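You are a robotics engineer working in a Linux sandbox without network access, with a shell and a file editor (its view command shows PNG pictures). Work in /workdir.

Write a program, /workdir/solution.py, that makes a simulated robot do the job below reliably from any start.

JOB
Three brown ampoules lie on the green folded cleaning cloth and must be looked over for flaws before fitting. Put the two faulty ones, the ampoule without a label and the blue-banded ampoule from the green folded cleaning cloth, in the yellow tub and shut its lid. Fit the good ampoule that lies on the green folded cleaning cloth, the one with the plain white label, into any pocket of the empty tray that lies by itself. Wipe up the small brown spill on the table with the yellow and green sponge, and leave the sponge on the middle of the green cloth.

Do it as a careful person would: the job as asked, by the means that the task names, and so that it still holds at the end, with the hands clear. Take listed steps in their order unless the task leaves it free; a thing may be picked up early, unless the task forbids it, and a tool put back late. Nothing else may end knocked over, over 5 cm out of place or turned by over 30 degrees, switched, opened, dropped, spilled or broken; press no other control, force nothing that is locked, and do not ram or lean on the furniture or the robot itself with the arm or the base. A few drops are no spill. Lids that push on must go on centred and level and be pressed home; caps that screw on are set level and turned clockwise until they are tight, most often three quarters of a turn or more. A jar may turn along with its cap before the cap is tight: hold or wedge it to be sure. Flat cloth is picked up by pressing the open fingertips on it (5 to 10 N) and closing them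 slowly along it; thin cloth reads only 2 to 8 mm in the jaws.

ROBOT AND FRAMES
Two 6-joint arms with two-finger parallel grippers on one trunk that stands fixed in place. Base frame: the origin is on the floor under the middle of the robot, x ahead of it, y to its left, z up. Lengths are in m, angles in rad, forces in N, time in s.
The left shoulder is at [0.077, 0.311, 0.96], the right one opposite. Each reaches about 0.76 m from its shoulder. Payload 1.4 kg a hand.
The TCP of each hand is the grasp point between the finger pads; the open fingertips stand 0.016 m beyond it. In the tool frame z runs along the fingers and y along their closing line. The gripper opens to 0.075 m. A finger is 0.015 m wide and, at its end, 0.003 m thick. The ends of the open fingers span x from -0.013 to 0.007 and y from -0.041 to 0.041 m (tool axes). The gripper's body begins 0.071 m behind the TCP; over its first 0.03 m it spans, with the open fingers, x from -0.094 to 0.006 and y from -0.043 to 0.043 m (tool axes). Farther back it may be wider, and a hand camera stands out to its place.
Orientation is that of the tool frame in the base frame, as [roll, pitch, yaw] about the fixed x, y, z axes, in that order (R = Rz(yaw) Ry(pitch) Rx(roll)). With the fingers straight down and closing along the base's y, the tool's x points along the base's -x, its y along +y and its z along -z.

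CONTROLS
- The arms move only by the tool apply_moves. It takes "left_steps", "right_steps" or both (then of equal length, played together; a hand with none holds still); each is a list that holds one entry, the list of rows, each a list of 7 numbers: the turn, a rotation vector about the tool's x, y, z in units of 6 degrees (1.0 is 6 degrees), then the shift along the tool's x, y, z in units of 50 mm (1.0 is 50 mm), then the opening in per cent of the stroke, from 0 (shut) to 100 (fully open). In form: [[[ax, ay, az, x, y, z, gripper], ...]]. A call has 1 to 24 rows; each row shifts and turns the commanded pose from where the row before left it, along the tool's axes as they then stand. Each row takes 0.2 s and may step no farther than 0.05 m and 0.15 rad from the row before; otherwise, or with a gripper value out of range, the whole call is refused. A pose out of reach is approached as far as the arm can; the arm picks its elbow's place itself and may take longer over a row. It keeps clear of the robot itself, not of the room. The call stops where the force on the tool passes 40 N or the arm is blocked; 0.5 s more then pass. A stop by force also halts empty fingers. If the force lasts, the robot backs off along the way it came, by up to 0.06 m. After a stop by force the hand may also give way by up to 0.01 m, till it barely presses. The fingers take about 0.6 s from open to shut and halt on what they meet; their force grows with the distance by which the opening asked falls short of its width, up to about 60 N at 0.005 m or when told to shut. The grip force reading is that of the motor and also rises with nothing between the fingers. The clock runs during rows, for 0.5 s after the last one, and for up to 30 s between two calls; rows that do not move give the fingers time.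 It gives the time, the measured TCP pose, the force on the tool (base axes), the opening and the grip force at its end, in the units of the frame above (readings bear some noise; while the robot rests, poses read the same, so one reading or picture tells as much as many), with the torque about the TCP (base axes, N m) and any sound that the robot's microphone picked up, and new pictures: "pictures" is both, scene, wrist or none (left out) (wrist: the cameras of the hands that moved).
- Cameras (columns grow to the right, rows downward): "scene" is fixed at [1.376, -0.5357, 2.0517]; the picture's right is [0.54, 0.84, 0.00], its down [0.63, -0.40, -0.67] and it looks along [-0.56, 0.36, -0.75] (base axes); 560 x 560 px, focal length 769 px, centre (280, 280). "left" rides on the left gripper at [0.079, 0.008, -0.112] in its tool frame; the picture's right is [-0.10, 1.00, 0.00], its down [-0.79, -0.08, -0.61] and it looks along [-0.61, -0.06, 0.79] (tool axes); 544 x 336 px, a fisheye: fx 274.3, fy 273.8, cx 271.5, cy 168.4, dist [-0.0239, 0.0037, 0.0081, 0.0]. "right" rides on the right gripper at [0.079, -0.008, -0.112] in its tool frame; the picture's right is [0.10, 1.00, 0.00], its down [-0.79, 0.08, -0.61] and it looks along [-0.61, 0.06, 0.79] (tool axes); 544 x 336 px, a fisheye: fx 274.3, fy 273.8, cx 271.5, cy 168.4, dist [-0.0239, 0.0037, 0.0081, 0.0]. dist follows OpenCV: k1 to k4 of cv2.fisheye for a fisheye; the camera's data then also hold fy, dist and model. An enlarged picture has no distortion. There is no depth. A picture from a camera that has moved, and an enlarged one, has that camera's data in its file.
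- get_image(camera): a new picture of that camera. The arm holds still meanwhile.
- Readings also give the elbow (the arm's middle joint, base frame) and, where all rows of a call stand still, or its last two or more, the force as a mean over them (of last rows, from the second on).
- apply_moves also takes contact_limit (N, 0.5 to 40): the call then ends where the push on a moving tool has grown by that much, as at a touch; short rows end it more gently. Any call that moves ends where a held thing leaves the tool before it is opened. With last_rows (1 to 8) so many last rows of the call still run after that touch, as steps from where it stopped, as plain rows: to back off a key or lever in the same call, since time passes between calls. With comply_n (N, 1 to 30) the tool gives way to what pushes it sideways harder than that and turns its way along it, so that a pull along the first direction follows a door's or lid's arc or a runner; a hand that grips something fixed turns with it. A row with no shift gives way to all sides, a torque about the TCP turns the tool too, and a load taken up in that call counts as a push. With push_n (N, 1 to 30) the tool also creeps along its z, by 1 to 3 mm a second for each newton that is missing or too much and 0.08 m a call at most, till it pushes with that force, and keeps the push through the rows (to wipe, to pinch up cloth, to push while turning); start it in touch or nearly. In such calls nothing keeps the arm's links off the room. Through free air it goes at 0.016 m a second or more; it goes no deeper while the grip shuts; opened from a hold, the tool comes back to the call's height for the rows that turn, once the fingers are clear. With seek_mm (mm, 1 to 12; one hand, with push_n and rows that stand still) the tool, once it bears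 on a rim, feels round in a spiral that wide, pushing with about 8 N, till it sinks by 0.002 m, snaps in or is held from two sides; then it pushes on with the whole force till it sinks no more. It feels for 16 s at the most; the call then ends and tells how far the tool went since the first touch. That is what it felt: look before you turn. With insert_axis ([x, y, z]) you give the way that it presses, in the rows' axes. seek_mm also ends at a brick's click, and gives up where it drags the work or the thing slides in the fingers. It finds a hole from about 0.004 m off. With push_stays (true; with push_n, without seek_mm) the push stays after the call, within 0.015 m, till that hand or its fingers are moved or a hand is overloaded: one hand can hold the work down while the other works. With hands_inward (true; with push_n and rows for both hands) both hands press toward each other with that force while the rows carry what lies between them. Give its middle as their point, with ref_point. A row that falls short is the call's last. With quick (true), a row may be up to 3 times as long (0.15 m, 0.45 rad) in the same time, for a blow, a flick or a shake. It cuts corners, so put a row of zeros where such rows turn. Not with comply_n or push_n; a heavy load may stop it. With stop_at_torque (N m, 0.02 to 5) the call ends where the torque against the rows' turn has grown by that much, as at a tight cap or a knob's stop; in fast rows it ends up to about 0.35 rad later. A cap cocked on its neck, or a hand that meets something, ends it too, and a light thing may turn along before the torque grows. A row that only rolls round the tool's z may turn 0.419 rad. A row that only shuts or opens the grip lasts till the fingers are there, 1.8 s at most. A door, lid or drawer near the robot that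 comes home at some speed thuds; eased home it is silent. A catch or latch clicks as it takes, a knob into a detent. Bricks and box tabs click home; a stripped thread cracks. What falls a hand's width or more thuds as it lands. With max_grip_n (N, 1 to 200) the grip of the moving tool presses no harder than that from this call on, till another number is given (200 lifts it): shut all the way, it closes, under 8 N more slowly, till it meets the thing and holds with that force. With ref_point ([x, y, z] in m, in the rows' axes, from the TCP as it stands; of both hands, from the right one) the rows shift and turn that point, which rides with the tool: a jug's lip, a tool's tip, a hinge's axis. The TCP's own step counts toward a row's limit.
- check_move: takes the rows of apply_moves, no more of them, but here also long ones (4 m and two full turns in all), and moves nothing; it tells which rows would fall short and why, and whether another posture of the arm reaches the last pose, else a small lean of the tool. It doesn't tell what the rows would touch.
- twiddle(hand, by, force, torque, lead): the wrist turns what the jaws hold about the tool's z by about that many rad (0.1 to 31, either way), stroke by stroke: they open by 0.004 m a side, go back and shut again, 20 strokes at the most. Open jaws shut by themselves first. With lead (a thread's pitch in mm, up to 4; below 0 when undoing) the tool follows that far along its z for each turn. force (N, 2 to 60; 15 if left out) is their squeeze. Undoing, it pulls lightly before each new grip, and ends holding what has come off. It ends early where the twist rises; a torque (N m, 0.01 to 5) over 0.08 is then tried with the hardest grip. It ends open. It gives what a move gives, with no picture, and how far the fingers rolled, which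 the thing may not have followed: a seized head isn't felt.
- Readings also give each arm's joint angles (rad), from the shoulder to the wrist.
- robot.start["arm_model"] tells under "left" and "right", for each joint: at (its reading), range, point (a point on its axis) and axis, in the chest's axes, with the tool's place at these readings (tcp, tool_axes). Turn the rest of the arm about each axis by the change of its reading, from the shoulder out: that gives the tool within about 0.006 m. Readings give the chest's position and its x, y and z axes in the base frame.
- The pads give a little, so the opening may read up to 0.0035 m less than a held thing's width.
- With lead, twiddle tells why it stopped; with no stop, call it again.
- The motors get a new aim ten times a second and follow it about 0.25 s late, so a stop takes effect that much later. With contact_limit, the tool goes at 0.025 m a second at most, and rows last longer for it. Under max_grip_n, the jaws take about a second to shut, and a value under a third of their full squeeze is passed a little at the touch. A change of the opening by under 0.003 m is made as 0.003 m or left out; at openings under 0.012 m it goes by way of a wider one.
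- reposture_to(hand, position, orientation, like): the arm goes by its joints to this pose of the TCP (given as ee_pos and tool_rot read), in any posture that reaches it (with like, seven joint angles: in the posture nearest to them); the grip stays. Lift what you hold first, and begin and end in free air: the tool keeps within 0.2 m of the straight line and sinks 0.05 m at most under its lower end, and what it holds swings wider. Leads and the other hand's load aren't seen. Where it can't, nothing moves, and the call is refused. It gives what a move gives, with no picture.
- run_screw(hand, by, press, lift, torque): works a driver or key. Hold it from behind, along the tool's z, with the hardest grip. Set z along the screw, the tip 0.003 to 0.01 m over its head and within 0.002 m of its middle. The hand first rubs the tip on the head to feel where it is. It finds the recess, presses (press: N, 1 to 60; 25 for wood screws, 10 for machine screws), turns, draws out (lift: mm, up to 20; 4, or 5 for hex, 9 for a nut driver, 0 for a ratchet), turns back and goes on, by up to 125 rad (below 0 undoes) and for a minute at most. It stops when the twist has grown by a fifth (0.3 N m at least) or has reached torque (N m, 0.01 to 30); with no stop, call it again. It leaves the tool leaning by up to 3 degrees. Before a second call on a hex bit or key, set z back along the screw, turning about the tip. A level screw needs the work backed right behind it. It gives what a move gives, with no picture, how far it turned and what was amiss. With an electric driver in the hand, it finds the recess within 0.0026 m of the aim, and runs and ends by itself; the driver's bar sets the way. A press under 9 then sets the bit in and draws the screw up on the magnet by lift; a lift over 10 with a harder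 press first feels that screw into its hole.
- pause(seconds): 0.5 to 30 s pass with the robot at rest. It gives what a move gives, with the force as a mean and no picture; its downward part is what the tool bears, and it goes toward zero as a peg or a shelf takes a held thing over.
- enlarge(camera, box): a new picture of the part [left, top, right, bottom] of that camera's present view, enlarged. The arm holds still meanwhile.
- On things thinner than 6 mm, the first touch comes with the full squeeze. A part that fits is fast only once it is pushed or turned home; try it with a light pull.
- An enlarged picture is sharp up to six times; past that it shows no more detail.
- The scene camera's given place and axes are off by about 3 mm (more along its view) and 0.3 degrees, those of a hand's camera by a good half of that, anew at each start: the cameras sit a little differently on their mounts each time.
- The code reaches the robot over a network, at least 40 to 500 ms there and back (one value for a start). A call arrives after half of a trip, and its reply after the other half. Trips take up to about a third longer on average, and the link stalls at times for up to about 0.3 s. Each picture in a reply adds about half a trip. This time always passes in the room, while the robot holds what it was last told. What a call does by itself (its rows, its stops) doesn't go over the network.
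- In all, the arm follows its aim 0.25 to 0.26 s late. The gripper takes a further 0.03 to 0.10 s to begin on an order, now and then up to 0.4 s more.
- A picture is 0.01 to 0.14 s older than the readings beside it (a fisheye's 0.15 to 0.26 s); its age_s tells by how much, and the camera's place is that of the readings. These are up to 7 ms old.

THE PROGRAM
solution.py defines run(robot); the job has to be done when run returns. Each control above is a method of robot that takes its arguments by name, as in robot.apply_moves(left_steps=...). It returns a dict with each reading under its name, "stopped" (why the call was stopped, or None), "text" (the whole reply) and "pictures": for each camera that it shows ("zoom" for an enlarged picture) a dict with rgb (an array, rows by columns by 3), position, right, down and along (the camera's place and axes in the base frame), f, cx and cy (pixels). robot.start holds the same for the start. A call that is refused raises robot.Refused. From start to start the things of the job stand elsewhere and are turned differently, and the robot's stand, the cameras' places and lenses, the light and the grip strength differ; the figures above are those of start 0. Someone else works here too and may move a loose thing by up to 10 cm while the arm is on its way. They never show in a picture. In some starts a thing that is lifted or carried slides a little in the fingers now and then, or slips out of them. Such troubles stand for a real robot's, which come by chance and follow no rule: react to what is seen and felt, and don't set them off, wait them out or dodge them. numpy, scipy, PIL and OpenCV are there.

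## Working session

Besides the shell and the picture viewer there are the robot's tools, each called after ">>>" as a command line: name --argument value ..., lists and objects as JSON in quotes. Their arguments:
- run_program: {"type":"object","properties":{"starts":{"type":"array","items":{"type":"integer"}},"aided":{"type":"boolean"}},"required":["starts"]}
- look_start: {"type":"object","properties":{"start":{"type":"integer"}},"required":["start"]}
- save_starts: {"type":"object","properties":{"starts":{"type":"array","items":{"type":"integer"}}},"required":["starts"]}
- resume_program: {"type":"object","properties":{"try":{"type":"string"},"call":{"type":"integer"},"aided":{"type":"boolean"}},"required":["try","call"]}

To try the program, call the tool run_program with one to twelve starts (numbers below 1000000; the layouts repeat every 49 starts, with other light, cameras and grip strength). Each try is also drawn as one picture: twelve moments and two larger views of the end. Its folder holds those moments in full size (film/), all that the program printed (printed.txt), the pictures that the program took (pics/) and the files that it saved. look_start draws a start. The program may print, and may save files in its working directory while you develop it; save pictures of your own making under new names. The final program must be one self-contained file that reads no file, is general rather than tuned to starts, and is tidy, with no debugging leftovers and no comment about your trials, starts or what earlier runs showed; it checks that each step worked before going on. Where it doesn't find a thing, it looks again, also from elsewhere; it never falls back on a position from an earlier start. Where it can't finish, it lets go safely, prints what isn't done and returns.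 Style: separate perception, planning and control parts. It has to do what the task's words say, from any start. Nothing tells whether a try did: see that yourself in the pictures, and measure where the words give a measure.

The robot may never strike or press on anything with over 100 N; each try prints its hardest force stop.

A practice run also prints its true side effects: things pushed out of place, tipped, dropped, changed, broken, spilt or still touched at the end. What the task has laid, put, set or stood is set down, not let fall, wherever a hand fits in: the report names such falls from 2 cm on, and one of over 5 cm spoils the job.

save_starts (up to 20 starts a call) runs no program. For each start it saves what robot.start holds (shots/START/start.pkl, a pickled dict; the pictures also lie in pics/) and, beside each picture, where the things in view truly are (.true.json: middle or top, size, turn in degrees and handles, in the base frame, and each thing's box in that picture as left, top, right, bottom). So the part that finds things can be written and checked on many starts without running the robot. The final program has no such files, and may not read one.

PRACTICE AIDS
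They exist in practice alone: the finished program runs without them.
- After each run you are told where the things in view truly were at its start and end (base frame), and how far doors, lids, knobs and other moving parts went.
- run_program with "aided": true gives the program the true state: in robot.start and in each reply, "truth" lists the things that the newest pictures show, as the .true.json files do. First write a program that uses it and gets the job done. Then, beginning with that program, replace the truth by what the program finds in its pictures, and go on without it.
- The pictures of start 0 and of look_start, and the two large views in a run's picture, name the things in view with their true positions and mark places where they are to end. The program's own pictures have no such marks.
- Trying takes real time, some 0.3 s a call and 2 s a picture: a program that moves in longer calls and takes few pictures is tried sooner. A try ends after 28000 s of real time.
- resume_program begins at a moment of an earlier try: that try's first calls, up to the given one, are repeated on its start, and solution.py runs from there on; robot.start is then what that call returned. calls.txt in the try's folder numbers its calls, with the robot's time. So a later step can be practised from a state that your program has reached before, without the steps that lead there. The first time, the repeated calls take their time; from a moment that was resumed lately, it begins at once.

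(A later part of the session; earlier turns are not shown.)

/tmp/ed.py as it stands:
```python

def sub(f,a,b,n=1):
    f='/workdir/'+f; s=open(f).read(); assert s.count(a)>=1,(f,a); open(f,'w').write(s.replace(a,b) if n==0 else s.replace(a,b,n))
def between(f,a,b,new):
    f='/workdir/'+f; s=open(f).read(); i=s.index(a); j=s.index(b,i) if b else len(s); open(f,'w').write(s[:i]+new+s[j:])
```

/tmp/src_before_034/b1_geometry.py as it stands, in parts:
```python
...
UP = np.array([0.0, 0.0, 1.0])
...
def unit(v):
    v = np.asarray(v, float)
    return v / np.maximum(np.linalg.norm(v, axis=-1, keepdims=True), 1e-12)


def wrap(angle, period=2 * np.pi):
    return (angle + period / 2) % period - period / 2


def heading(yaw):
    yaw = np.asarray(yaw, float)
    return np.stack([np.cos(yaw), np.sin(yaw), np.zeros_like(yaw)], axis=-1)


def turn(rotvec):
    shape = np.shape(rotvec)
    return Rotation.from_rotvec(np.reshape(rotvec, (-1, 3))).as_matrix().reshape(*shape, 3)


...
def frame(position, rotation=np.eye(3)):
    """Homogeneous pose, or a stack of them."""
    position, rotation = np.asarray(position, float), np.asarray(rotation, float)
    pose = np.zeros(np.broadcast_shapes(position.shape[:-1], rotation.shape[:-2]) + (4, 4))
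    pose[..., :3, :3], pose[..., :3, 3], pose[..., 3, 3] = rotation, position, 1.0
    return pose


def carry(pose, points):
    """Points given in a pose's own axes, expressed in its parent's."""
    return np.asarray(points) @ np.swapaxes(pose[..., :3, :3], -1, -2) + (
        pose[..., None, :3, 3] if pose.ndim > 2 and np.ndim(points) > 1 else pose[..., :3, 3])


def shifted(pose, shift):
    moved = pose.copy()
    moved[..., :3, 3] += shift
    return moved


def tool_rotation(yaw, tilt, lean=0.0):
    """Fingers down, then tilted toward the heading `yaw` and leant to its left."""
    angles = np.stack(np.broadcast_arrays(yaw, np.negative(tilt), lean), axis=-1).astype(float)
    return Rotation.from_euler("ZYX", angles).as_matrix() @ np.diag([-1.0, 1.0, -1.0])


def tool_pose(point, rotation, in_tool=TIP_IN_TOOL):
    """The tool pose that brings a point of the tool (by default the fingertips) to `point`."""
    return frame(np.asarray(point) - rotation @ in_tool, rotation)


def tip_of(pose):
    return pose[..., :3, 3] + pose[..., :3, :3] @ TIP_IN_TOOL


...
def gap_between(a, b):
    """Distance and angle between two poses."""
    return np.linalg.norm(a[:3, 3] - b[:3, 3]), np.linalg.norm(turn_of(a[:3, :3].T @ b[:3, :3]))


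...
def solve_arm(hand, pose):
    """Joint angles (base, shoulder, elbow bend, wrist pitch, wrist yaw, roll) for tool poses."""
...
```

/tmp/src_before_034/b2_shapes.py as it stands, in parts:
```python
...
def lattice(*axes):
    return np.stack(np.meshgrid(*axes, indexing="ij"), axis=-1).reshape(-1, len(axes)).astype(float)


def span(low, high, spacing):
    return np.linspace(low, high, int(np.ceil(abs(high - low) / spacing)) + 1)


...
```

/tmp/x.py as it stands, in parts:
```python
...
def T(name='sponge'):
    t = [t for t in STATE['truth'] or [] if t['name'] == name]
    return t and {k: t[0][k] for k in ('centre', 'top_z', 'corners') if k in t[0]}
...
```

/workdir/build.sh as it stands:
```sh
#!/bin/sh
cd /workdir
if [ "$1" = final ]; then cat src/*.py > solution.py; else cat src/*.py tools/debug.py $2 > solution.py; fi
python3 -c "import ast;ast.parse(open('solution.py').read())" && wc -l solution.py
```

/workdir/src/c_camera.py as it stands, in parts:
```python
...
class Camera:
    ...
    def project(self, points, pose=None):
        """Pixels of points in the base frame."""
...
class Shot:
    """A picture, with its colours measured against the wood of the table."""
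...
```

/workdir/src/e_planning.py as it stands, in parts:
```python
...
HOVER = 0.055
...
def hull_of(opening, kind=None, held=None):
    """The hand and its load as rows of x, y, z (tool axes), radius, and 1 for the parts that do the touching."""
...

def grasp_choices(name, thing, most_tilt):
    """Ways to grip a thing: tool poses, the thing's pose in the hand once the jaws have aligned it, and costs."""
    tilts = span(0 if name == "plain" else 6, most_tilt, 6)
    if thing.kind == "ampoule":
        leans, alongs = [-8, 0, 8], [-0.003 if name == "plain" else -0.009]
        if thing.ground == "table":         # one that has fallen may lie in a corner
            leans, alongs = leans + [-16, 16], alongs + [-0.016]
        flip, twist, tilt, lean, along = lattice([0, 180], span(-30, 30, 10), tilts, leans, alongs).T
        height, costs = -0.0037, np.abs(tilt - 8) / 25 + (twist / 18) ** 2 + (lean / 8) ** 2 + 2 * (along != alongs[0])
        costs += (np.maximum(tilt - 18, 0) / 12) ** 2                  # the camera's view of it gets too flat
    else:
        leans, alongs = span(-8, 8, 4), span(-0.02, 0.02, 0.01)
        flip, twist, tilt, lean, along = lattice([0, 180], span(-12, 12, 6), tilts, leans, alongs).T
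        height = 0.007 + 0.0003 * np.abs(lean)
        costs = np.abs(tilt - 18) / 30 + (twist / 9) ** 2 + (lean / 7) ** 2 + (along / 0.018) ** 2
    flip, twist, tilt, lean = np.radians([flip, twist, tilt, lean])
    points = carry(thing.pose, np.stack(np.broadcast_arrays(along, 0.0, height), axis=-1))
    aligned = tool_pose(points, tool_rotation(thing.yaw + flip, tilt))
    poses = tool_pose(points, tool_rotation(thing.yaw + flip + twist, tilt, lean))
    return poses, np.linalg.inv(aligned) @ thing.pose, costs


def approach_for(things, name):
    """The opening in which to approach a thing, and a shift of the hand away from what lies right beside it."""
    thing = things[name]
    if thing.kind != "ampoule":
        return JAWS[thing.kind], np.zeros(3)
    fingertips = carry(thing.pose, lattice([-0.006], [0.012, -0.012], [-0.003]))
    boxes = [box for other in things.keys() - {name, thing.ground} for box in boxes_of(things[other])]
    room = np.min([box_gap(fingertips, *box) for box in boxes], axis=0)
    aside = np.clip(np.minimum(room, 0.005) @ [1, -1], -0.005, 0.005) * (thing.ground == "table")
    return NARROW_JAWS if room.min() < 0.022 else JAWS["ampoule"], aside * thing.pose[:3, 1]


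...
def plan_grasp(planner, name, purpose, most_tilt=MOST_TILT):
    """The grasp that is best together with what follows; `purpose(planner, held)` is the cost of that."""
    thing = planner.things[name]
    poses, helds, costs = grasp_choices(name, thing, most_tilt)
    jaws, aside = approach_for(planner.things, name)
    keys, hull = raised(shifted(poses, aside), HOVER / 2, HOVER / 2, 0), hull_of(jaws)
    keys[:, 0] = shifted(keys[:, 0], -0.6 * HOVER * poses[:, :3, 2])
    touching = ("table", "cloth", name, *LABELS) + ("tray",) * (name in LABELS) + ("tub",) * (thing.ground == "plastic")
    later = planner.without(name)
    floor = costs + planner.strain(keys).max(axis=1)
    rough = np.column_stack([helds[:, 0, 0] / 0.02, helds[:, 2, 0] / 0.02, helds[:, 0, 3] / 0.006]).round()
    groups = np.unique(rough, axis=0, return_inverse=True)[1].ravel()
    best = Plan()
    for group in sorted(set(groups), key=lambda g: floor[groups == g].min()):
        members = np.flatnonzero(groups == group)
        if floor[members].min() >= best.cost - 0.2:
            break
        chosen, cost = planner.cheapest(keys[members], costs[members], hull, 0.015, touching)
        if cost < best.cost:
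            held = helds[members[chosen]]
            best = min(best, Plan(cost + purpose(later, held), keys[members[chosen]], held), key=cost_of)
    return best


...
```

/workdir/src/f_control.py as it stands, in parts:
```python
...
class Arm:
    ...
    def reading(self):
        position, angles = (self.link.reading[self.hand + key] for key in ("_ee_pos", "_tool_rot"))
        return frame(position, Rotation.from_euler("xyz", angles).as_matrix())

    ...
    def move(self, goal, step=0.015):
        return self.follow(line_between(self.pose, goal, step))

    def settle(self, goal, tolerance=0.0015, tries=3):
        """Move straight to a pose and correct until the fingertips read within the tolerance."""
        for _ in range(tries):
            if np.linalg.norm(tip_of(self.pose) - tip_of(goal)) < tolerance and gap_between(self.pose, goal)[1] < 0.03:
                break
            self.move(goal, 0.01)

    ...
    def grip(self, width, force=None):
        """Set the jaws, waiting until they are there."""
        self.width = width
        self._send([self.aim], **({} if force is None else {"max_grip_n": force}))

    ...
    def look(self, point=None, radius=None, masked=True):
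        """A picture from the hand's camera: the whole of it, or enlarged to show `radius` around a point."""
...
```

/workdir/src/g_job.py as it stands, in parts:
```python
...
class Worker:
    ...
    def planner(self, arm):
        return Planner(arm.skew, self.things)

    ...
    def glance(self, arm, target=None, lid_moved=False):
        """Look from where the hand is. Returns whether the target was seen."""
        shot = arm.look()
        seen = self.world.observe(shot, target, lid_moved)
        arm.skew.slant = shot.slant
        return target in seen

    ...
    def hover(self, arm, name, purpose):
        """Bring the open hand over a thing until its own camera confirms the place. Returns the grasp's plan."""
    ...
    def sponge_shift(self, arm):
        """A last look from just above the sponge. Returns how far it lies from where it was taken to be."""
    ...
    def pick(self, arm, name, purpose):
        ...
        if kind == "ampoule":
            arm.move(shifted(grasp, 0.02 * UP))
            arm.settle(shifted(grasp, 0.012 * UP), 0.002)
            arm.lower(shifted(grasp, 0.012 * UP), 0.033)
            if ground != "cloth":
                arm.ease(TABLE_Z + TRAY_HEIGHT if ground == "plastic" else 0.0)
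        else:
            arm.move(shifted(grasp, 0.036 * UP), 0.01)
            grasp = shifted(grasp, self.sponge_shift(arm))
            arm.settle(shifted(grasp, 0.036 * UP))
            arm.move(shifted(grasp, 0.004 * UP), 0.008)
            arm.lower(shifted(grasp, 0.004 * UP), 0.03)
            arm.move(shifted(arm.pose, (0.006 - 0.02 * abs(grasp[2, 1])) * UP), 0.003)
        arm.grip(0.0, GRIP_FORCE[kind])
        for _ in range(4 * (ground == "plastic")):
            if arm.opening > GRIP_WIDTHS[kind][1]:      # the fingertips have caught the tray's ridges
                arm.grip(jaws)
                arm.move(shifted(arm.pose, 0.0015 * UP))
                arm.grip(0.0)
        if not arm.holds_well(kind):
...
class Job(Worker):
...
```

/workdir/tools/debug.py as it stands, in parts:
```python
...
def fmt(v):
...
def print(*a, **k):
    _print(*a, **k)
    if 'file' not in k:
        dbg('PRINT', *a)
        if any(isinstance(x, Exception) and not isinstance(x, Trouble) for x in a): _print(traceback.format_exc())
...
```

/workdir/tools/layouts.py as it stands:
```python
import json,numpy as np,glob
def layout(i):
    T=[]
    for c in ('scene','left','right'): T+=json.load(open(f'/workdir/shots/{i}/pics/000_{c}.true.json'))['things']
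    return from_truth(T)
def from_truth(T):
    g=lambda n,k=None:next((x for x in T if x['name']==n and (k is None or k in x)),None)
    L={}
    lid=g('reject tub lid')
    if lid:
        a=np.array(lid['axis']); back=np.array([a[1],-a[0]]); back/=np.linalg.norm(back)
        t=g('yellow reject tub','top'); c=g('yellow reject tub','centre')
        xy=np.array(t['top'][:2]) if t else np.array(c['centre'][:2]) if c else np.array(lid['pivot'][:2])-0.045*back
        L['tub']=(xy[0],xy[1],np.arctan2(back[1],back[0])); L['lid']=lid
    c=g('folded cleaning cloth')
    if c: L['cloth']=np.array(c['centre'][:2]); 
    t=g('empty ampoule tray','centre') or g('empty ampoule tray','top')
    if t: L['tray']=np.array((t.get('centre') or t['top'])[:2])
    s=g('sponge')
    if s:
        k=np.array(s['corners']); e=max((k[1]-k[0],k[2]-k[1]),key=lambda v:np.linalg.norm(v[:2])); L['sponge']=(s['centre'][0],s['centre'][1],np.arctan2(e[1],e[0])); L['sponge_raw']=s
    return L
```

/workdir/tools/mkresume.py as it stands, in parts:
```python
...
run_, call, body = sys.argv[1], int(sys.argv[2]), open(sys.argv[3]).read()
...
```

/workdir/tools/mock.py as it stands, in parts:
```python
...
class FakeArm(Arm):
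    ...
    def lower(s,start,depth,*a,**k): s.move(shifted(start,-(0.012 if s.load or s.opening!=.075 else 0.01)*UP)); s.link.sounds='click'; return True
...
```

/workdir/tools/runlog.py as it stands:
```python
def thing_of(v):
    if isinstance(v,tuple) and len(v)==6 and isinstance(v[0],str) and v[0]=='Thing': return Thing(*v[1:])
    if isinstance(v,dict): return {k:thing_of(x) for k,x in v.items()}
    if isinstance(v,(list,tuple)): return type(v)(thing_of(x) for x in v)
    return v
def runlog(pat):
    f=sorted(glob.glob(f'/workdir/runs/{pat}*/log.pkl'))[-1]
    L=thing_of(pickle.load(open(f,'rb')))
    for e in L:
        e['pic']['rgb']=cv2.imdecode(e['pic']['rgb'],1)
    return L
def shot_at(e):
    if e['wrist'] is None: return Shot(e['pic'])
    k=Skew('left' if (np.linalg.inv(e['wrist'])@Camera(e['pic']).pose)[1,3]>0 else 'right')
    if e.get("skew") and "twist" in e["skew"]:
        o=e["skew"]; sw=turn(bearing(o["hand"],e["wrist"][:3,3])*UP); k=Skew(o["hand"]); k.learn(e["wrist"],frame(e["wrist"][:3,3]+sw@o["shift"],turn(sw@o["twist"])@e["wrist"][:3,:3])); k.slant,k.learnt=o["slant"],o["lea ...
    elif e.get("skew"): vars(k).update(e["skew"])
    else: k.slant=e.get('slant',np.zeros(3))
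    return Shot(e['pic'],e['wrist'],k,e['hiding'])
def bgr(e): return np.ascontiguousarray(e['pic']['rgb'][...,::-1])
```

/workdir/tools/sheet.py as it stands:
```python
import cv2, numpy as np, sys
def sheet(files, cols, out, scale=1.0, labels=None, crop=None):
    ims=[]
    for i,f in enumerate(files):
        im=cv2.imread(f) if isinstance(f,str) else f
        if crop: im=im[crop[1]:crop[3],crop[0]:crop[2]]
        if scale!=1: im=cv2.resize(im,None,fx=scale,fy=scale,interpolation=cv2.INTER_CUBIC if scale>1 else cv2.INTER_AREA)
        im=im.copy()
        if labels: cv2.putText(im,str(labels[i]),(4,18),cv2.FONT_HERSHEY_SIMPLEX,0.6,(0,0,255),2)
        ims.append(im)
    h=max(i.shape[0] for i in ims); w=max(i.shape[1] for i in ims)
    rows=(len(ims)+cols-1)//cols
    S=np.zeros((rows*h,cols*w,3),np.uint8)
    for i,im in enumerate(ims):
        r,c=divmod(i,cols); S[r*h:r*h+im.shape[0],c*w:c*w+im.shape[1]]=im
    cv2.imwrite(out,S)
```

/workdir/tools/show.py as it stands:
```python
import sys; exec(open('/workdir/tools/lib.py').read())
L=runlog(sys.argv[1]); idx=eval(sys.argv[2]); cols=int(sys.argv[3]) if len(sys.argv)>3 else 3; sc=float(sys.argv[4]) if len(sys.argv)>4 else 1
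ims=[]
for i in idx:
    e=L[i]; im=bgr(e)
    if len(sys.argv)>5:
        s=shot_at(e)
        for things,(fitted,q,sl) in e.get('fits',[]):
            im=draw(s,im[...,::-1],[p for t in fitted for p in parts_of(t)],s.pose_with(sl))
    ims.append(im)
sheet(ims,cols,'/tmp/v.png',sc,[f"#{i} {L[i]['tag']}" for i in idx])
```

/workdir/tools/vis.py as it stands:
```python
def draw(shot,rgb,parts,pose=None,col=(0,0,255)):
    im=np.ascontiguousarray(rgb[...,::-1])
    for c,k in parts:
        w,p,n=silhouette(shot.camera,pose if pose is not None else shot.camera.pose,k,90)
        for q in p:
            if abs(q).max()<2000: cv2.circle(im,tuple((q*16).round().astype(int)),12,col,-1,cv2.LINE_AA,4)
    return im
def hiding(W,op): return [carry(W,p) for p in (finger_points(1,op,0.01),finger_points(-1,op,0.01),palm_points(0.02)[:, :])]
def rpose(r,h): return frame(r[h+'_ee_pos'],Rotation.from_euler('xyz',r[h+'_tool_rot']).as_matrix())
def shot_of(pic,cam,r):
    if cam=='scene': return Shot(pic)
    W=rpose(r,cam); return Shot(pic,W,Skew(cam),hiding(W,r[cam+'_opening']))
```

```bash
cd /workdir && python3 tools/show.py 037_start75146 "[60,61,63,65]" 2 1.0 1; python3 - <<'EOF'
exec(open('/workdir/tools/lib.py').read())
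L=runlog('037_start75146')
for i in (60,61):
    e=L[i]; print(i, e['wrist'][:3,:3].round(2).tolist(), solve_arm('right',e['wrist']), e['skew'])
EOF
```

```text
60 [[-0.25, 0.95, 0.16], [0.81, 0.3, -0.51], [-0.53, -0.0, -0.85]] [ 0.0379  0.5735  1.6241  0.5428 -0.543   1.2606] {'hand': 'right', 'learnt': True, 'offsets': array([-0.0183, -0.0105,  0.0114,  0.0184,  0.0145,  0.0406]), 'slant': array([0.019 , 0.0056, 0.    ])}
61 [[-0.26, 0.96, 0.14], [0.82, 0.3, -0.5], [-0.52, -0.02, -0.86]] [-0.0092  0.6129  1.6459  0.4774 -0.5201  1.2131] {'hand': 'right', 'learnt': True, 'offsets': array([-0.0183, -0.0105,  0.0114,  0.0184,  0.0145,  0.0406]), 'slant': array([ 0.0017, -0.0004, -0.005 ])}
```

View /tmp/v.png

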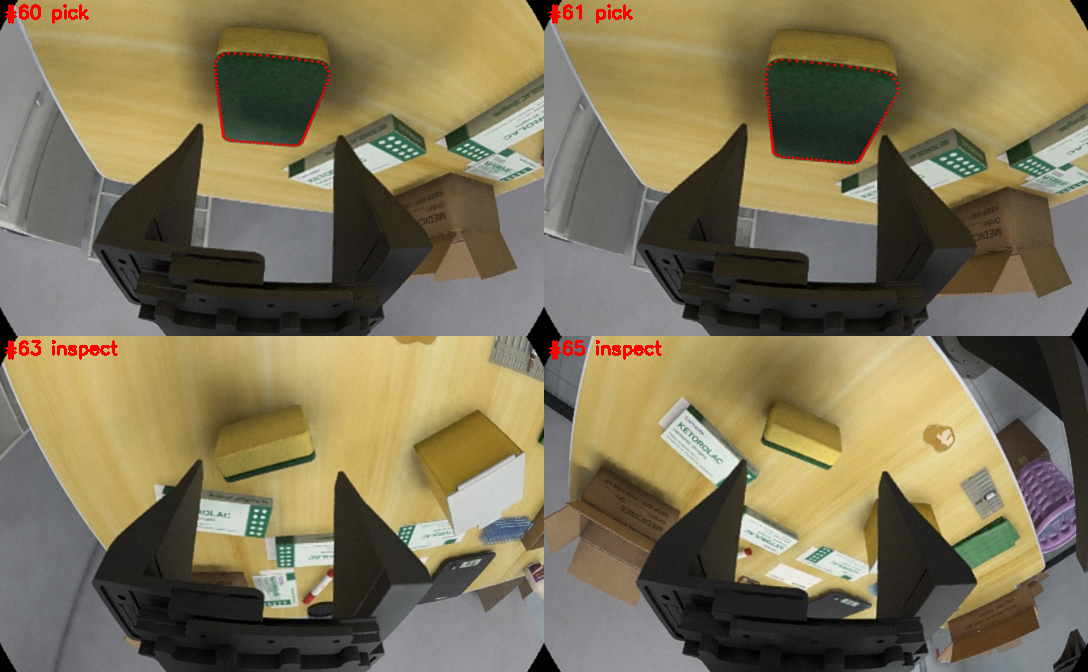

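```bash
cd /workdir && sed -n 228,242p runs/037_start75146/calls.txt; cat > /tmp/body.py <<'EOF'
def MAIN(job):
    arm = job.arms['right']
    def snap(tag):
        STATE['tag'] = tag
        arm.look(); s = job.link.call('enlarge', camera='scene', box=[40, 330, 260, 550])
        Shot(s['pictures']['zoom'])
        print(tag, fmt(arm.pose), arm.opening, T())
    snap('lowered')
    arm.aim_known = True
    arm.move(shifted(arm.pose, 0.006 * UP), 0.003); snap('raised')
    for w in (0.066, 0.06, 0.054, 0.048, 0.0):
        arm.grip(w, 9); snap(str(w))
EOF
python3 tools/mkresume.py 037_start75146 238 /tmp/body.py && ./build.sh dev /tmp/x.py; python3 - <<'EOF'
exec(open('/workdir/tools/lib.py').read())
L=runlog('037_start75146'); s=shot_at(L[64]); print(s.camera.project(np.array([[.46,-.362,.74]])))
EOF
```

```text
228 319.4 s pause
229 319.7 s get_image
230 320.8 s apply_moves
231 321.9 s apply_moves
232 322.9 s apply_moves
233 324.4 s apply_moves
234 325.4 s apply_moves
235 326.4 s apply_moves
236 327.3 s apply_moves
237 328.2 s apply_moves
238 329.2 s apply_moves
239 330.5 s apply_moves
240 334.4 s apply_moves
241 335.6 s apply_moves
242 336.8 s apply_moves
{'cloth': (array([0.39 , 0.176, 0.72 ]), 0), 'tub': (array([ 0.5  , -0.106,  0.72 ]), -145), 'tray': (array([ 0.33 , -0.019,  0.72 ]), -2), 'sponge': (array([ 0.45 , -0.363,  0.72 ]), -76), 'spill': (array([ 0.332, -0.202,  0.72 ]), 0), 'plain': (array([ 0.332, -0.015,  0.726]), -1)}
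2103 solution.py
[[ 97.4295 334.1004]]
```

```bash
cd /workdir && cat > /tmp/body.py <<'EOF'
def MAIN(job):
    arm = job.arms['right']
    def snap(tag):
        STATE['tag'] = tag
        arm.look(); s = job.link.call('enlarge', camera='scene', box=[50, 290, 146, 386])
        Shot(s['pictures']['zoom'])
        print(tag, fmt(arm.pose), arm.opening, job.link.reading['right_wrist_force'], T())
    snap('raised')
    for w in (0.066, 0.058, 0.05, 0.0):
        arm.grip(w, 9); snap(str(w))
EOF
python3 tools/mkresume.py 037_start75146 238 /tmp/body.py && ./build.sh dev /tmp/x.py
```

```text
{'cloth': (array([0.39 , 0.176, 0.72 ]), 0), 'tub': (array([ 0.5  , -0.106,  0.72 ]), -145), 'tray': (array([ 0.33 , -0.019,  0.72 ]), -2), 'sponge': (array([ 0.45 , -0.363,  0.72 ]), -76), 'spill': (array([ 0.332, -0.202,  0.72 ]), 0), 'plain': (array([ 0.332, -0.015,  0.726]), -1)}
2101 solution.py
```

>>> resume_program --try "037_start75146" --call 239 --aided true

```text
start 75146: the program ran to its end; ended at 347 s after 21 calls; force stops 0; side effects: sponge tipped; sponge is still touched; sponge was laid on the spill, not wiped over it; picture: runs/038_start75146/film.png
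truly, at the start (base frame, m): unlabelled ampoule middle [0.396, 0.22, 0.745], turned -90.0 degrees; yellow reject tub top [0.493, -0.106, 0.723], turned 124.0 degrees; blue-banded ampoule middle [0.396, 0.17, 0.745], turned -90.0 degrees; reject tub lid middle [0.435, -0.145, 0.856], turned to 120.2 degrees (shut 0.0, open 125.0); ampoule middle [0.396, 0.115, 0.745], turned -90.0 degrees; empty ampoule tray top [0.34, -0.03, 0.721], turned -90.0 degrees; sponge middle [0.46, -0.362, 0.736]; folded cleaning cloth middle [0.39, 0.17, 0.73], turned -90.0 degrees; empty ampoule tray middle [0.34, -0.03, 0.723], turned -90.0 degrees; yellow reject tub middle [0.494, -0.106, 0.767], turned 124.0 degrees; long carton flap middle [0.546, 0.628, 0.874], turned to 128.0 degrees (shut 0.0, open 170.0); short carton flap middle [0.414, 0.791, 0.824], turned to 3.9 degrees (shut 0.0, open 170.0); ampoule middle [0.508, 0.715, 0.782], turned -106.0 degrees; ampoule middle [0.509, 0.728, 0.775], turned 124.0 degrees
truly, at the end (base frame, m): yellow reject tub top [0.495, -0.105, 0.723], turned 124.0 degrees; reject tub lid middle [0.498, -0.104, 0.817], turned to -0.0 degrees (shut 0.0, open 125.0); ampoule middle [0.335, -0.013, 0.726], turned 87.0 degrees; empty ampoule tray top [0.335, -0.02, 0.721], turned -92.0 degrees; sponge middle [0.461, -0.363, 0.753]; folded cleaning cloth middle [0.39, 0.165, 0.73], turned -91.0 degrees; carton side panel middle [0.555, -0.432, 0.73], turned to 1.2 degrees (shut 86.0, open 0.0); carton end flap middle [0.605, -0.368, 0.729], turned to 0.0 degrees (shut 0.0, open 92.0); carton front panel middle [0.587, -0.44, 0.738], turned to 1.2 degrees (shut 86.0, open 0.0); open medicine carton middle [0.587, -0.44, 0.72], turned 76.0 degrees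; carton side panel middle [0.619, -0.448, 0.73], turned to 1.2 degrees (shut 86.0, open 0.0); carton side panel middle [0.657, -0.285, 0.73], turned to 1.2 degrees (shut 86.0, open 0.0); carton end flap middle [0.69, -0.368, 0.721], turned to 90.0 degrees (shut 0.0, open 92.0); carton front panel middle [0.69, -0.285, 0.738], turned to 1.2 degrees (shut 86.0, open 0.0); filled medicine carton middle [0.69, -0.285, 0.72], turned -90.0 degrees; yellow reject tub middle [0.496, -0.105, 0.767], turned 124.0 degrees
truly, parts that move: reject tub lid turns from 0 (shut) to 125 (open) degrees: 120.2 at the start, -0 to 120.2 on the way, -0 at the end; long carton flap turns from 0 (shut) to 170 (open) degrees: 128 at the start, 128 to 128 on the way, 128 at the end; short carton flap turns from 0 (shut) to 170 (open) degrees: 3.9 at the start, 3.9 to 3.9 on the way, 3.9 at the end; carton side panel turns from 86 (shut) to 0 (open) degrees: 1.2 at the start, 1.2 to 86 on the way, 1.2 at the end; carton end flap turns from 0 (shut) to 92 (open) degrees: 90 at the start, 0 to 90 on the way, 0 at the end; carton front panel turns from 86 (shut) to 0 (open) degrees: 1.2 at the start, 1.2 to 86 on the way, 1.2 at the end; carton side panel turns from 86 (shut) to 0 (open) degrees: 1.2 at the start, 1.2 to 1.2 on the way, 1.2 at the end; carton side panel turns from 86 (shut) to 0 (open) degrees: 1.2 at the start, 1.2 to 1.2 on the way, 1.2 at the end
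raised tip[452, -363, 730] t30 0.0746 [1.9, 0.3, -2.3] {'centre': [0.476, -0.359, 0.753], 'top_z': 0.785, 'corners': [[0.505, -0.399, 0.772], [0.478, -0.309, 0.771], [0.448, -0.319, 0.733], [0.475, -0.408, 0.734]]}
0.066 tip[453, -364, 730] t30 0.0656 [3.1, 0.4, -1.4] {'centre': [0.476, -0.359, 0.753], 'top_z': 0.785, 'corners': [[0.504, -0.399, 0.772], [0.477, -0.31, 0.771], [0.448, -0.319, 0.733], [0.475, -0.408, 0.734]]}
0.058 tip[452, -364, 731] t30 0.0596 [-1.3, 0.0, -0.8] {'centre': [0.473, -0.36, 0.753], 'top_z': 0.785, 'corners': [[0.501, -0.4, 0.735], [0.475, -0.31, 0.734], [0.445, -0.319, 0.772], [0.471, -0.408, 0.771]]}
0.05 tip[454, -364, 731] t30 0.0495 [0.2, 0.2, -1.9] {'centre': [0.469, -0.361, 0.753], 'top_z': 0.785, 'corners': [[0.497, -0.401, 0.735], [0.472, -0.311, 0.734], [0.442, -0.32, 0.772], [0.466, -0.409, 0.771]]}
0.0 tip[453, -365, 731] t30 0.0271 [1.2, 0.2, -0.1] {'centre': [0.461, -0.363, 0.753], 'top_z': 0.786, 'corners': [[0.488, -0.405, 0.734], [0.464, -0.314, 0.733], [0.435, -0.322, 0.773], [0.458, -0.412, 0.771]]}
```

```bash
cd /workdir && python3 - <<'EOF'
import json,glob,numpy as np
for s in (0,1,2,3,29,44):
    for f in glob.glob(f'shots/{s}/**/*scene*.true.json',recursive=True):
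        d=json.load(open(f)); d=d if isinstance(d,list) else d.get('things',d)
        for t in d:
            if t['name']=='sponge': print(s,{k:v for k,v in t.items() if k!='box'})
EOF
python3 tools/show.py 038_start75146 "[0,1,8,9]" 2 1.0
```

```text
0 {'name': 'sponge', 'centre': [0.578, -0.192, 0.736], 'corners': [[0.626, -0.216, 0.723], [0.582, -0.138, 0.723], [0.53, -0.168, 0.723], [0.574, -0.246, 0.749]], 'top_z': 0.752}
1 {'name': 'sponge', 'centre': [0.466, -0.34, 0.736], 'corners': [[0.514, -0.364, 0.723], [0.469, -0.286, 0.749], [0.418, -0.316, 0.723], [0.462, -0.394, 0.723]], 'top_z': 0.752}
2 {'name': 'sponge', 'centre': [0.49, -0.333, 0.736], 'corners': [[0.543, -0.327, 0.737], [0.505, -0.281, 0.723], [0.436, -0.339, 0.723], [0.475, -0.385, 0.723]], 'top_z': 0.752}
3 {'name': 'sponge', 'centre': [0.477, -0.367, 0.736], 'corners': [[0.528, -0.385, 0.749], [0.513, -0.327, 0.723], [0.426, -0.349, 0.723], [0.441, -0.407, 0.737]], 'top_z': 0.752}
29 {'name': 'sponge', 'centre': [0.46, -0.362, 0.736], 'corners': [[0.5, -0.398, 0.737], [0.478, -0.311, 0.749], [0.42, -0.326, 0.723], [0.442, -0.413, 0.723]], 'top_z': 0.752}
44 {'name': 'sponge', 'centre': [0.688, -0.294, 0.736], 'corners': [[0.727, -0.332, 0.723], [0.708, -0.244, 0.749], [0.649, -0.257, 0.723], [0.668, -0.344, 0.723]], 'top_z': 0.752}
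```

View /tmp/v.png

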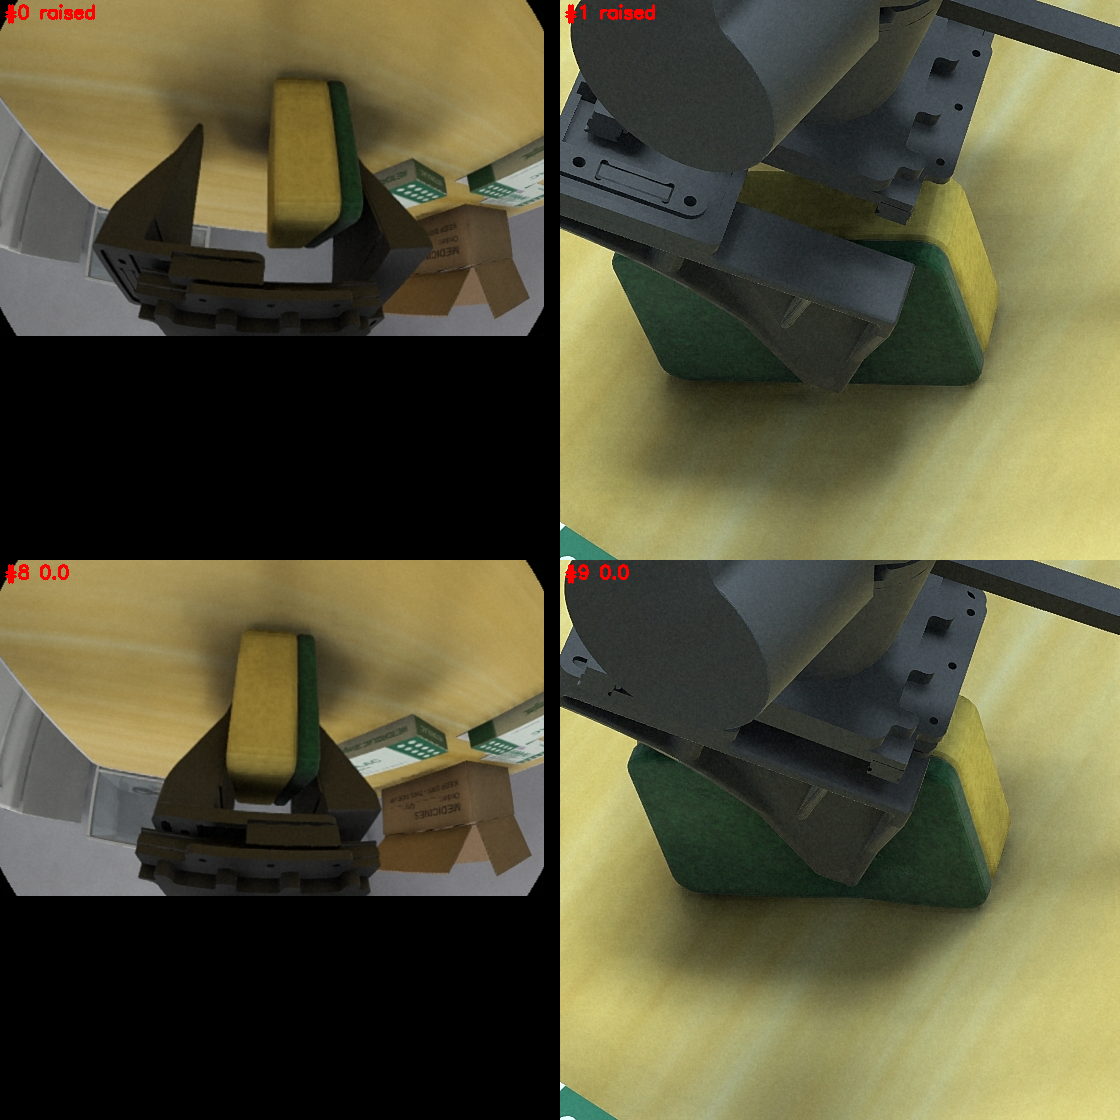

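```bash
cd /workdir && cp -r src /tmp/src_before_slide && python3 - <<'EOF'
exec(open('/tmp/ed.py').read())
f='src/e_planning.py'
between(f,'def grasp_choices','def approach_for','''def grasp_choices(name, thing, most_tilt):
    """Ways to grip a thing: rows of key poses, the thing's pose in the hand once the jaws have aligned it, and costs.

    The key poses are the hover, above the entry, the entry and the grasp. The sponge all but fills the jaws and a
    finger that lands on its edge flips it, so its entry lies behind its end wherever there is room to slide in.
    """
    tilts = span(0 if name == "plain" else 6, most_tilt, 6)
    if thing.kind == "ampoule":
        leans, alongs = [-8, 0, 8], [-0.003 if name == "plain" else -0.009]
        if thing.ground == "table":         # one that has fallen may lie in a corner
            leans, alongs = leans + [-16, 16], alongs + [-0.016]
        flip, twist, tilt, lean, along, slide = lattice([0, 180], span(-30, 30, 10), tilts, leans, alongs, [0]).T
        height, costs = -0.0037, np.abs(tilt - 8) / 25 + (twist / 18) ** 2 + (lean / 8) ** 2 + 2 * (along != alongs[0])
        costs += (np.maximum(tilt - 18, 0) / 12) ** 2                  # the camera's view of it gets too flat
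    else:
        leans, alongs = span(-8, 8, 4), span(-0.02, 0.02, 0.01)
        flip, twist, tilt, lean, along, slide = lattice([0, 180], span(-12, 12, 6), tilts, leans, alongs, [0, 1]).T
        height = 0.007 + 0.0003 * np.abs(lean)
        costs = np.abs(tilt - 18) / 30 + (twist / 9) ** 2 + (lean / 7) ** 2 + (along / 0.018) ** 2 + 4 * (1 - slide)
    flip, twist, tilt, lean = np.radians([flip, twist, tilt, lean])
    points = carry(thing.pose, np.stack(np.broadcast_arrays(along, 0.0, height), axis=-1))
    aligned = tool_pose(points, tool_rotation(thing.yaw + flip, tilt))
    grasps = tool_pose(points, tool_rotation(thing.yaw + flip + twist, tilt, lean))
    hovers = shifted(grasps, HOVER * (0.5 * UP - 0.6 * grasps[:, :3, 2]))
    entries = shifted(grasps, -(slide * (0.068 + along * np.cos(flip)))[:, None] * heading(thing.yaw + flip))
    keys = np.stack([hovers, shifted(entries, 0.036 * UP), entries, grasps], axis=1)
    return keys, np.linalg.inv(aligned) @ thing.pose, costs


''')
between(f,'''    poses, helds, costs = grasp_choices(name''','''    touching = ("table", "cloth", name''','''    keys, helds, costs = grasp_choices(name, thing, most_tilt)
    jaws, aside = approach_for(planner.things, name)
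    keys, hull = shifted(keys, aside), hull_of(jaws)
''')
f='src/g_job.py'
between(f,'''            grasp = shifted(grasp, self.sponge_shift(arm))''','''            arm.lower(shifted(grasp, 0.004 * UP), 0.03)''','''            _, above, entry, grasp = shifted(plan.poses, self.sponge_shift(arm))
            arm.settle(above)
            arm.settle(shifted(entry, 0.004 * UP))
            arm.move(shifted(grasp, 0.004 * UP), 0.006)
''')
EOF
cat tools/mock.py
```

```text
# kinematic dry run of the whole job: ideal arms, true places instead of pictures
exec(open('/workdir/tools/lib.py').read())
import time
def world(i):
    L=layout(i%49); P=lambda p,z=TABLE_Z:np.array([p[0],p[1],z])
    T=dict(cloth=Thing('cloth',P(L['cloth'])),tray=Thing('tray',P(L['tray'])),spill=Thing('spill',P(L['tray']+[0,-0.17])),
      sponge=Thing('sponge',P(L['sponge']),L['sponge'][2]),tub=Thing('tub',P(L['tub']),L['tub'][2],np.radians(120)))
    for n,y in(('plain',-0.055),('blue',0),('bare',0.05)): T[n]=Thing('ampoule',P(L['cloth']+[0.006,y],0.7452),ground='cloth')
    if i>=49:
        g=np.random.default_rng(i)
        for n,s in(('tub',.006),('sponge',.006),('tray',.004),('spill',.005)): T[n]=replace(T[n],position=T[n].position+[*g.normal(0,s,2),0],yaw=T[n].yaw+g.normal(0,.05 if n!='tray' else .02))
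    return T
class FakeLink:
    def __init__(s,robot): s.reading=dict(robot); s.sounds=''; s.at_rest=True
    def call(s,*a,**k): pass
    def scene(s): return None
class FakeArm(Arm):
    reading=None; opening=0.075
    def __init__(s,link,hand): s.link,s.hand,s.skew,s.load=link,hand,Skew(hand),None; s.reading=rpose(link.reading,hand); s.worst=1; s.job=None
    def follow(s,poses):
        poses=np.asarray(poses); q=solve_arm(s.hand,s.skew.reading(poses)); m=joint_margin(q).min()
        if m<s.worst: s.worst=m; s.where=STEP[0]
        s.reading=s.skew.reading(poses[-1]); return True
    def lower(s,start,depth,*a,**k): s.move(shifted(start,-(0.012 if s.load or s.opening!=.075 else 0.01)*UP)); s.link.sounds='click'; return True
    def grip(s,width,force=None): s.opening=width if width>0 else {.032:.0095,.021:.0095,.075:.05}.get(s.opening,0) if force and STEP[0]!='shut_lid' else 0
    def look(s,*a,**k): return None
Link,Arm=FakeLink,FakeArm; STEP=['']; EV=[]
def free(self,shots,radius):
    pts=lattice(span(.24+radius,.62,.01),span(-.45,.42,.01),[TABLE_Z]); ok=np.ones(len(pts),bool)
    for n,t in self.things.items():
        for pose,half in boxes_of(t) or [(t.pose,np.array([.03,.03,0]))]:
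            if pose[2,3]<.8: ok&=np.linalg.norm(np.maximum(np.abs(carry(np.linalg.inv(pose),pts))-half,0)[:,:2],axis=1)>radius
    tr=self.things['tray'].position; ok&=(pts[:,0]>tr[0]-0.085+radius)&(pts[:,0]<tr[0]+.2)&(pts[:,1]>tr[1]-.27)
    return pts[ok]
World.free_places=free; World.notice_moves=lambda *a:None
lies_seated=lambda *a:True; spill_left=lambda *a:(0,None,True)
class Fake(Job):
    def take_stock(s):
        s.truth=world(s.i); s.things.update({k:v for k,v in s.truth.items() if k in NAMES})
        for a in s.arms.values(): s.park(a)
        for h in('right','left','right'): s.inspect(s.arms[h],'tray')
        s.inspect(s.nearest_arm(s.things['tub'].position),'tub')
        if s.i>=49:
            g=np.random.default_rng(s.i+1)
            for a in s.arms.values(): p=g.normal(0,.045); a.skew.offsets=g.normal(0,[.02,.005,.008,.01,.022,.03])+p*np.array([0,.35,-.5,1.1,0,0])
    def survey(s,names): return names
    def glance(s,arm,target=None,lid_moved=False): return True
    def spot(s,arm,label,near,reach):
        s.things.update({k:v for k,v in s.truth.items() if v.kind=='ampoule'}); return label in s.things
    def pick(s,arm,name,p):
        Job.pick(s,arm,name,p); s.truth.pop(name,None); EV.append(f"{name[:2]}{arm.hand[0].upper()}{np.degrees(np.arccos(-arm.pose[2,2])):.0f}")
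    def leave(s,arm,pose): Job.leave(s,arm,pose); s.truth[arm.load[0]]=s.things[arm.load[0]]
    def drag_sponge(s): EV.append('DRAG'); Job.drag_sponge(s)
    def tub_is_below(s,arm): return True
    def sight_tray(s,arm): pass
    def sight_seat(s,*a): return frame([0.0005,a[-1],SEATED_HEIGHT])
    def lead_into_pocket(s,arm,pocket,slope):
        if slope<.38: EV.append(f'slope{np.degrees(slope):.0f}')
        return Job.lead_into_pocket(s,arm,pocket,slope)
    def sight_heel(s,arm): return heel_of(np.linalg.inv(s.things['tray'].pose)@arm.pose@arm.load[2])
    def push_lid(s,arm,plan,goal,lag): EV.append(f"l{arm.hand[0].upper()}{plan.cost:.0f}"); return Job.push_lid(s,arm,plan,goal,lag)
for n in('discard','shut_lid','fit_good_ampoule','wipe','rest_sponge','clear_hands'):
    def w(s,*a,n=n): STEP[0]=n; return getattr(Job,n)(s,*a)
    setattr(Fake,n,w)
_print=print
def print(*a):
    if not a[0].startswith('done'): EV.append('!!'+' '.join(map(str,a))[:70])
if __name__=='__main__':
  for i in eval(sys.argv[1]):
    t=time.time(); EV.clear(); j=Fake(start(i%49)); j.i=i; j.run()
    lim=[f"LIMIT {a.hand} {a.worst:.2f} {a.where}" for a in j.arms.values() if a.worst<-0.03]
    ev=[e for k,e in enumerate(EV) if e not in EV[:k] or not e.startswith('!!')]
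    _print(i,f'({i%49})',*ev,*lim,f'{time.time()-t:.0f}s',flush=True)
```

```bash
cd /workdir && python3 - <<'EOF'
exec(open('/tmp/ed.py').read())
sub('tools/mock.py','''    def leave(s,arm,pose):''','''    def hover(s,arm,name,p):
        plan=Job.hover(s,arm,name,p)
        if name=='sponge':
            d=gap_between(plan.poses[2],plan.poses[3])[0]; y=plan.poses[3][:3,1]; sp=s.things[name].pose
            EV.append(f"{'SLIDE%d'%(d*1000) if d>.01 else 'VERT'}c{plan.cost:.1f}tw{np.degrees(np.arcsin(y@sp[:3,0])):.0f}le{np.degrees(np.arcsin(y[2])):.0f}")
        return plan
    def leave(s,arm,pose):''')
EOF
(python3 tools/mock.py "range(0,25)" > /tmp/m1.txt 2>&1 &  python3 tools/mock.py "range(25,49)" > /tmp/m2.txt 2>&1; wait); cat /tmp/m1.txt /tmp/m2.txt | sed 's/(.*pl[LR][0-9]*//' | paste - - | cut -c1-200
```

```text
0  VERTc8.2tw10le-7 spR31 5s	1  SLIDE68c1.2tw-0le0 spR36 4s
2  SLIDE68c0.7tw-0le0 spR30 4s	3  SLIDE68c0.4tw-0le-0 spR18 LIMIT right -0.05 clear_hands 4s
4  SLIDE68c0.9tw-0le0 spR36 4s	5  SLIDE67c0.7tw-0le-0 spR30 3s
6  SLIDE68c0.7tw-0le0 spR30 6s	7  SLIDE58c1.2tw-0le0 spR36 4s
8  SLIDE67c0.7tw-0le-0 spR30 5s	9  SLIDE67c0.7tw-0le0 spR24 4s
10  SLIDE68c0.2tw-0le-0 spR24 5s	11  SLIDE57c3.8tw11le-6 spR37 5s
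12  SLIDE68c1.3tw-0le0 spR36 4s	13  SLIDE68c0.7tw-0le0 spR24 3s
14  SLIDE68c1.1tw-0le0 spR30 4s	15  SLIDE68c0.7tw-0le-0 spR30 4s
16  SLIDE67c3.8tw9le7 spR25 4s	17  SLIDE67c0.7tw-0le0 spR24 3s
18  SLIDE57c4.0tw-11le-6 spR37 4s	19  SLIDE57c2.1tw-0le-0 spR36 7s
20  SLIDE58c1.0tw-0le-0 spR36 4s	21  SLIDE57c1.1tw-0le0 spR36 4s
22  SLIDE67c0.2tw-0le0 spR24 4s	23  SLIDE68c0.7tw-0le0 spR24 3s
24  SLIDE68c0.5tw-0le0 spR30 3s	25  SLIDE58c3.1tw8le3 spR36 4s
26  SLIDE67c1.0tw-0le0 spR36 4s	27  SLIDE68c0.9tw-0le0 spR36 4s
28  SLIDE68c2.6tw10le-7 spR31 6s	29  SLIDE68c0.7tw-0le0 spR24 4s
30  VERTc6.6tw-0le0 spR24 6s	31  SLIDE68c1.4tw8le-3 spR30 4s
32  SLIDE68c1.2tw-0le0 spR36 4s	33  SLIDE68c0.4tw-0le-0 spR18 4s
34  SLIDE67c0.4tw-0le-0 spR18 6s	35  SLIDE67c0.7tw-0le-0 spR30 3s
36  SLIDE58c1.0tw-0le0 spR36 4s	37  SLIDE67c1.3tw-0le-0 spR36 4s
38  SLIDE67c1.3tw8le3 spR30 5s	39  SLIDE68c0.7tw-0le0 spR24 4s
40  SLIDE68c1.8tw6le0 spR36 5s	41  VERTc5.5tw8le3 spR30 8s
42  SLIDE68c0.5tw-0le0 spR30 6s	43  SLIDE67c0.5tw0le0 spR30 4s
44  DRAG VERTc5.5tw2le3 spR36 7s	45  SLIDE67c0.4tw-0le0 spR18 5s
46  SLIDE68c0.7tw-0le0 spR24 4s	47  SLIDE68c0.9tw-0le-0 spR36 4s
48  SLIDE68c1.3tw0le-0 spR36 3s	
```

```bash
cd /workdir && cat > /tmp/body.py <<'EOF'
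def tsp():
    t = T()
    if not t: return np.full(4, np.nan)
    c = np.array(t['corners'])[:, :2]; a, b = c[1] - c[0], c[2] - c[1]
    d = a if np.linalg.norm(a) > np.linalg.norm(b) else b
    return np.array([*t['centre'], np.arctan2(d[1], d[0])])
def trial(job, arm, off, roll=0.0):
    plan = job.hover(arm, 'sponge', job.sponge_cost)
    arm.move(shifted(plan.poses[-1], 0.036 * UP), 0.01)
    poses = shifted(plan.poses, job.sponge_shift(arm)); t0 = tsp(); before = job.things['sponge']
    side = unit(poses[-1][:3, 1] * [1, 1, 0]); fwd = np.cross(side, UP)
    _, above, entry, grasp = shifted(poses, off * side) @ frame(np.zeros(3), turn([0, 0, np.radians(roll)]))
    arm.settle(above); arm.settle(shifted(entry, 0.004 * UP)); arm.move(shifted(grasp, 0.004 * UP), 0.006)
    e = tip_of(arm.pose) - tip_of(grasp); slant = arm.skew.slant
    seen = job.glance(arm, 'sponge'); t1 = tsp(); d = t1 - t0; m = job.things['sponge'].position - before.position
    print(f"off {off*1000:.0f} roll {roll} run {gap_between(entry, grasp)[0]*1000:.0f} tip side {e@side*1000:.1f}: true fwd {d[:3]@fwd*1000:.0f} side {d[:3]@side*1000:.0f} z {t1[2]} yaw {np.degrees(wrap(d[3], np.pi)):.0f} | seen {seen} fwd {m@fwd*1000:.0f} side {m@side*1000:.0f} yaw {np.degrees(job.things['sponge'].yaw-before.yaw):.0f}")
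    arm.skew.slant = slant
    arm.move(shifted(entry, 0.004 * UP), 0.008); arm.move(above); arm.move(plan.poses[0]); job.glance(arm, 'sponge')
def MAIN(job):
    arm = job.arms['right']
    for off in (0, -0.003, 0.003, -0.006, 0.006, -0.009, 0.009):
        trial(job, arm, off)
EOF
python3 tools/mkresume.py 037_start75146 229 /tmp/body.py && ./build.sh dev /tmp/x.py
```

```text
{'cloth': (array([0.39 , 0.176, 0.72 ]), 0), 'tub': (array([ 0.5  , -0.106,  0.72 ]), -145), 'tray': (array([ 0.33 , -0.019,  0.72 ]), -2), 'sponge': (array([ 0.45 , -0.363,  0.72 ]), -76), 'spill': (array([ 0.332, -0.202,  0.72 ]), 0), 'plain': (array([ 0.332, -0.015,  0.726]), -1)}
2120 solution.py
```

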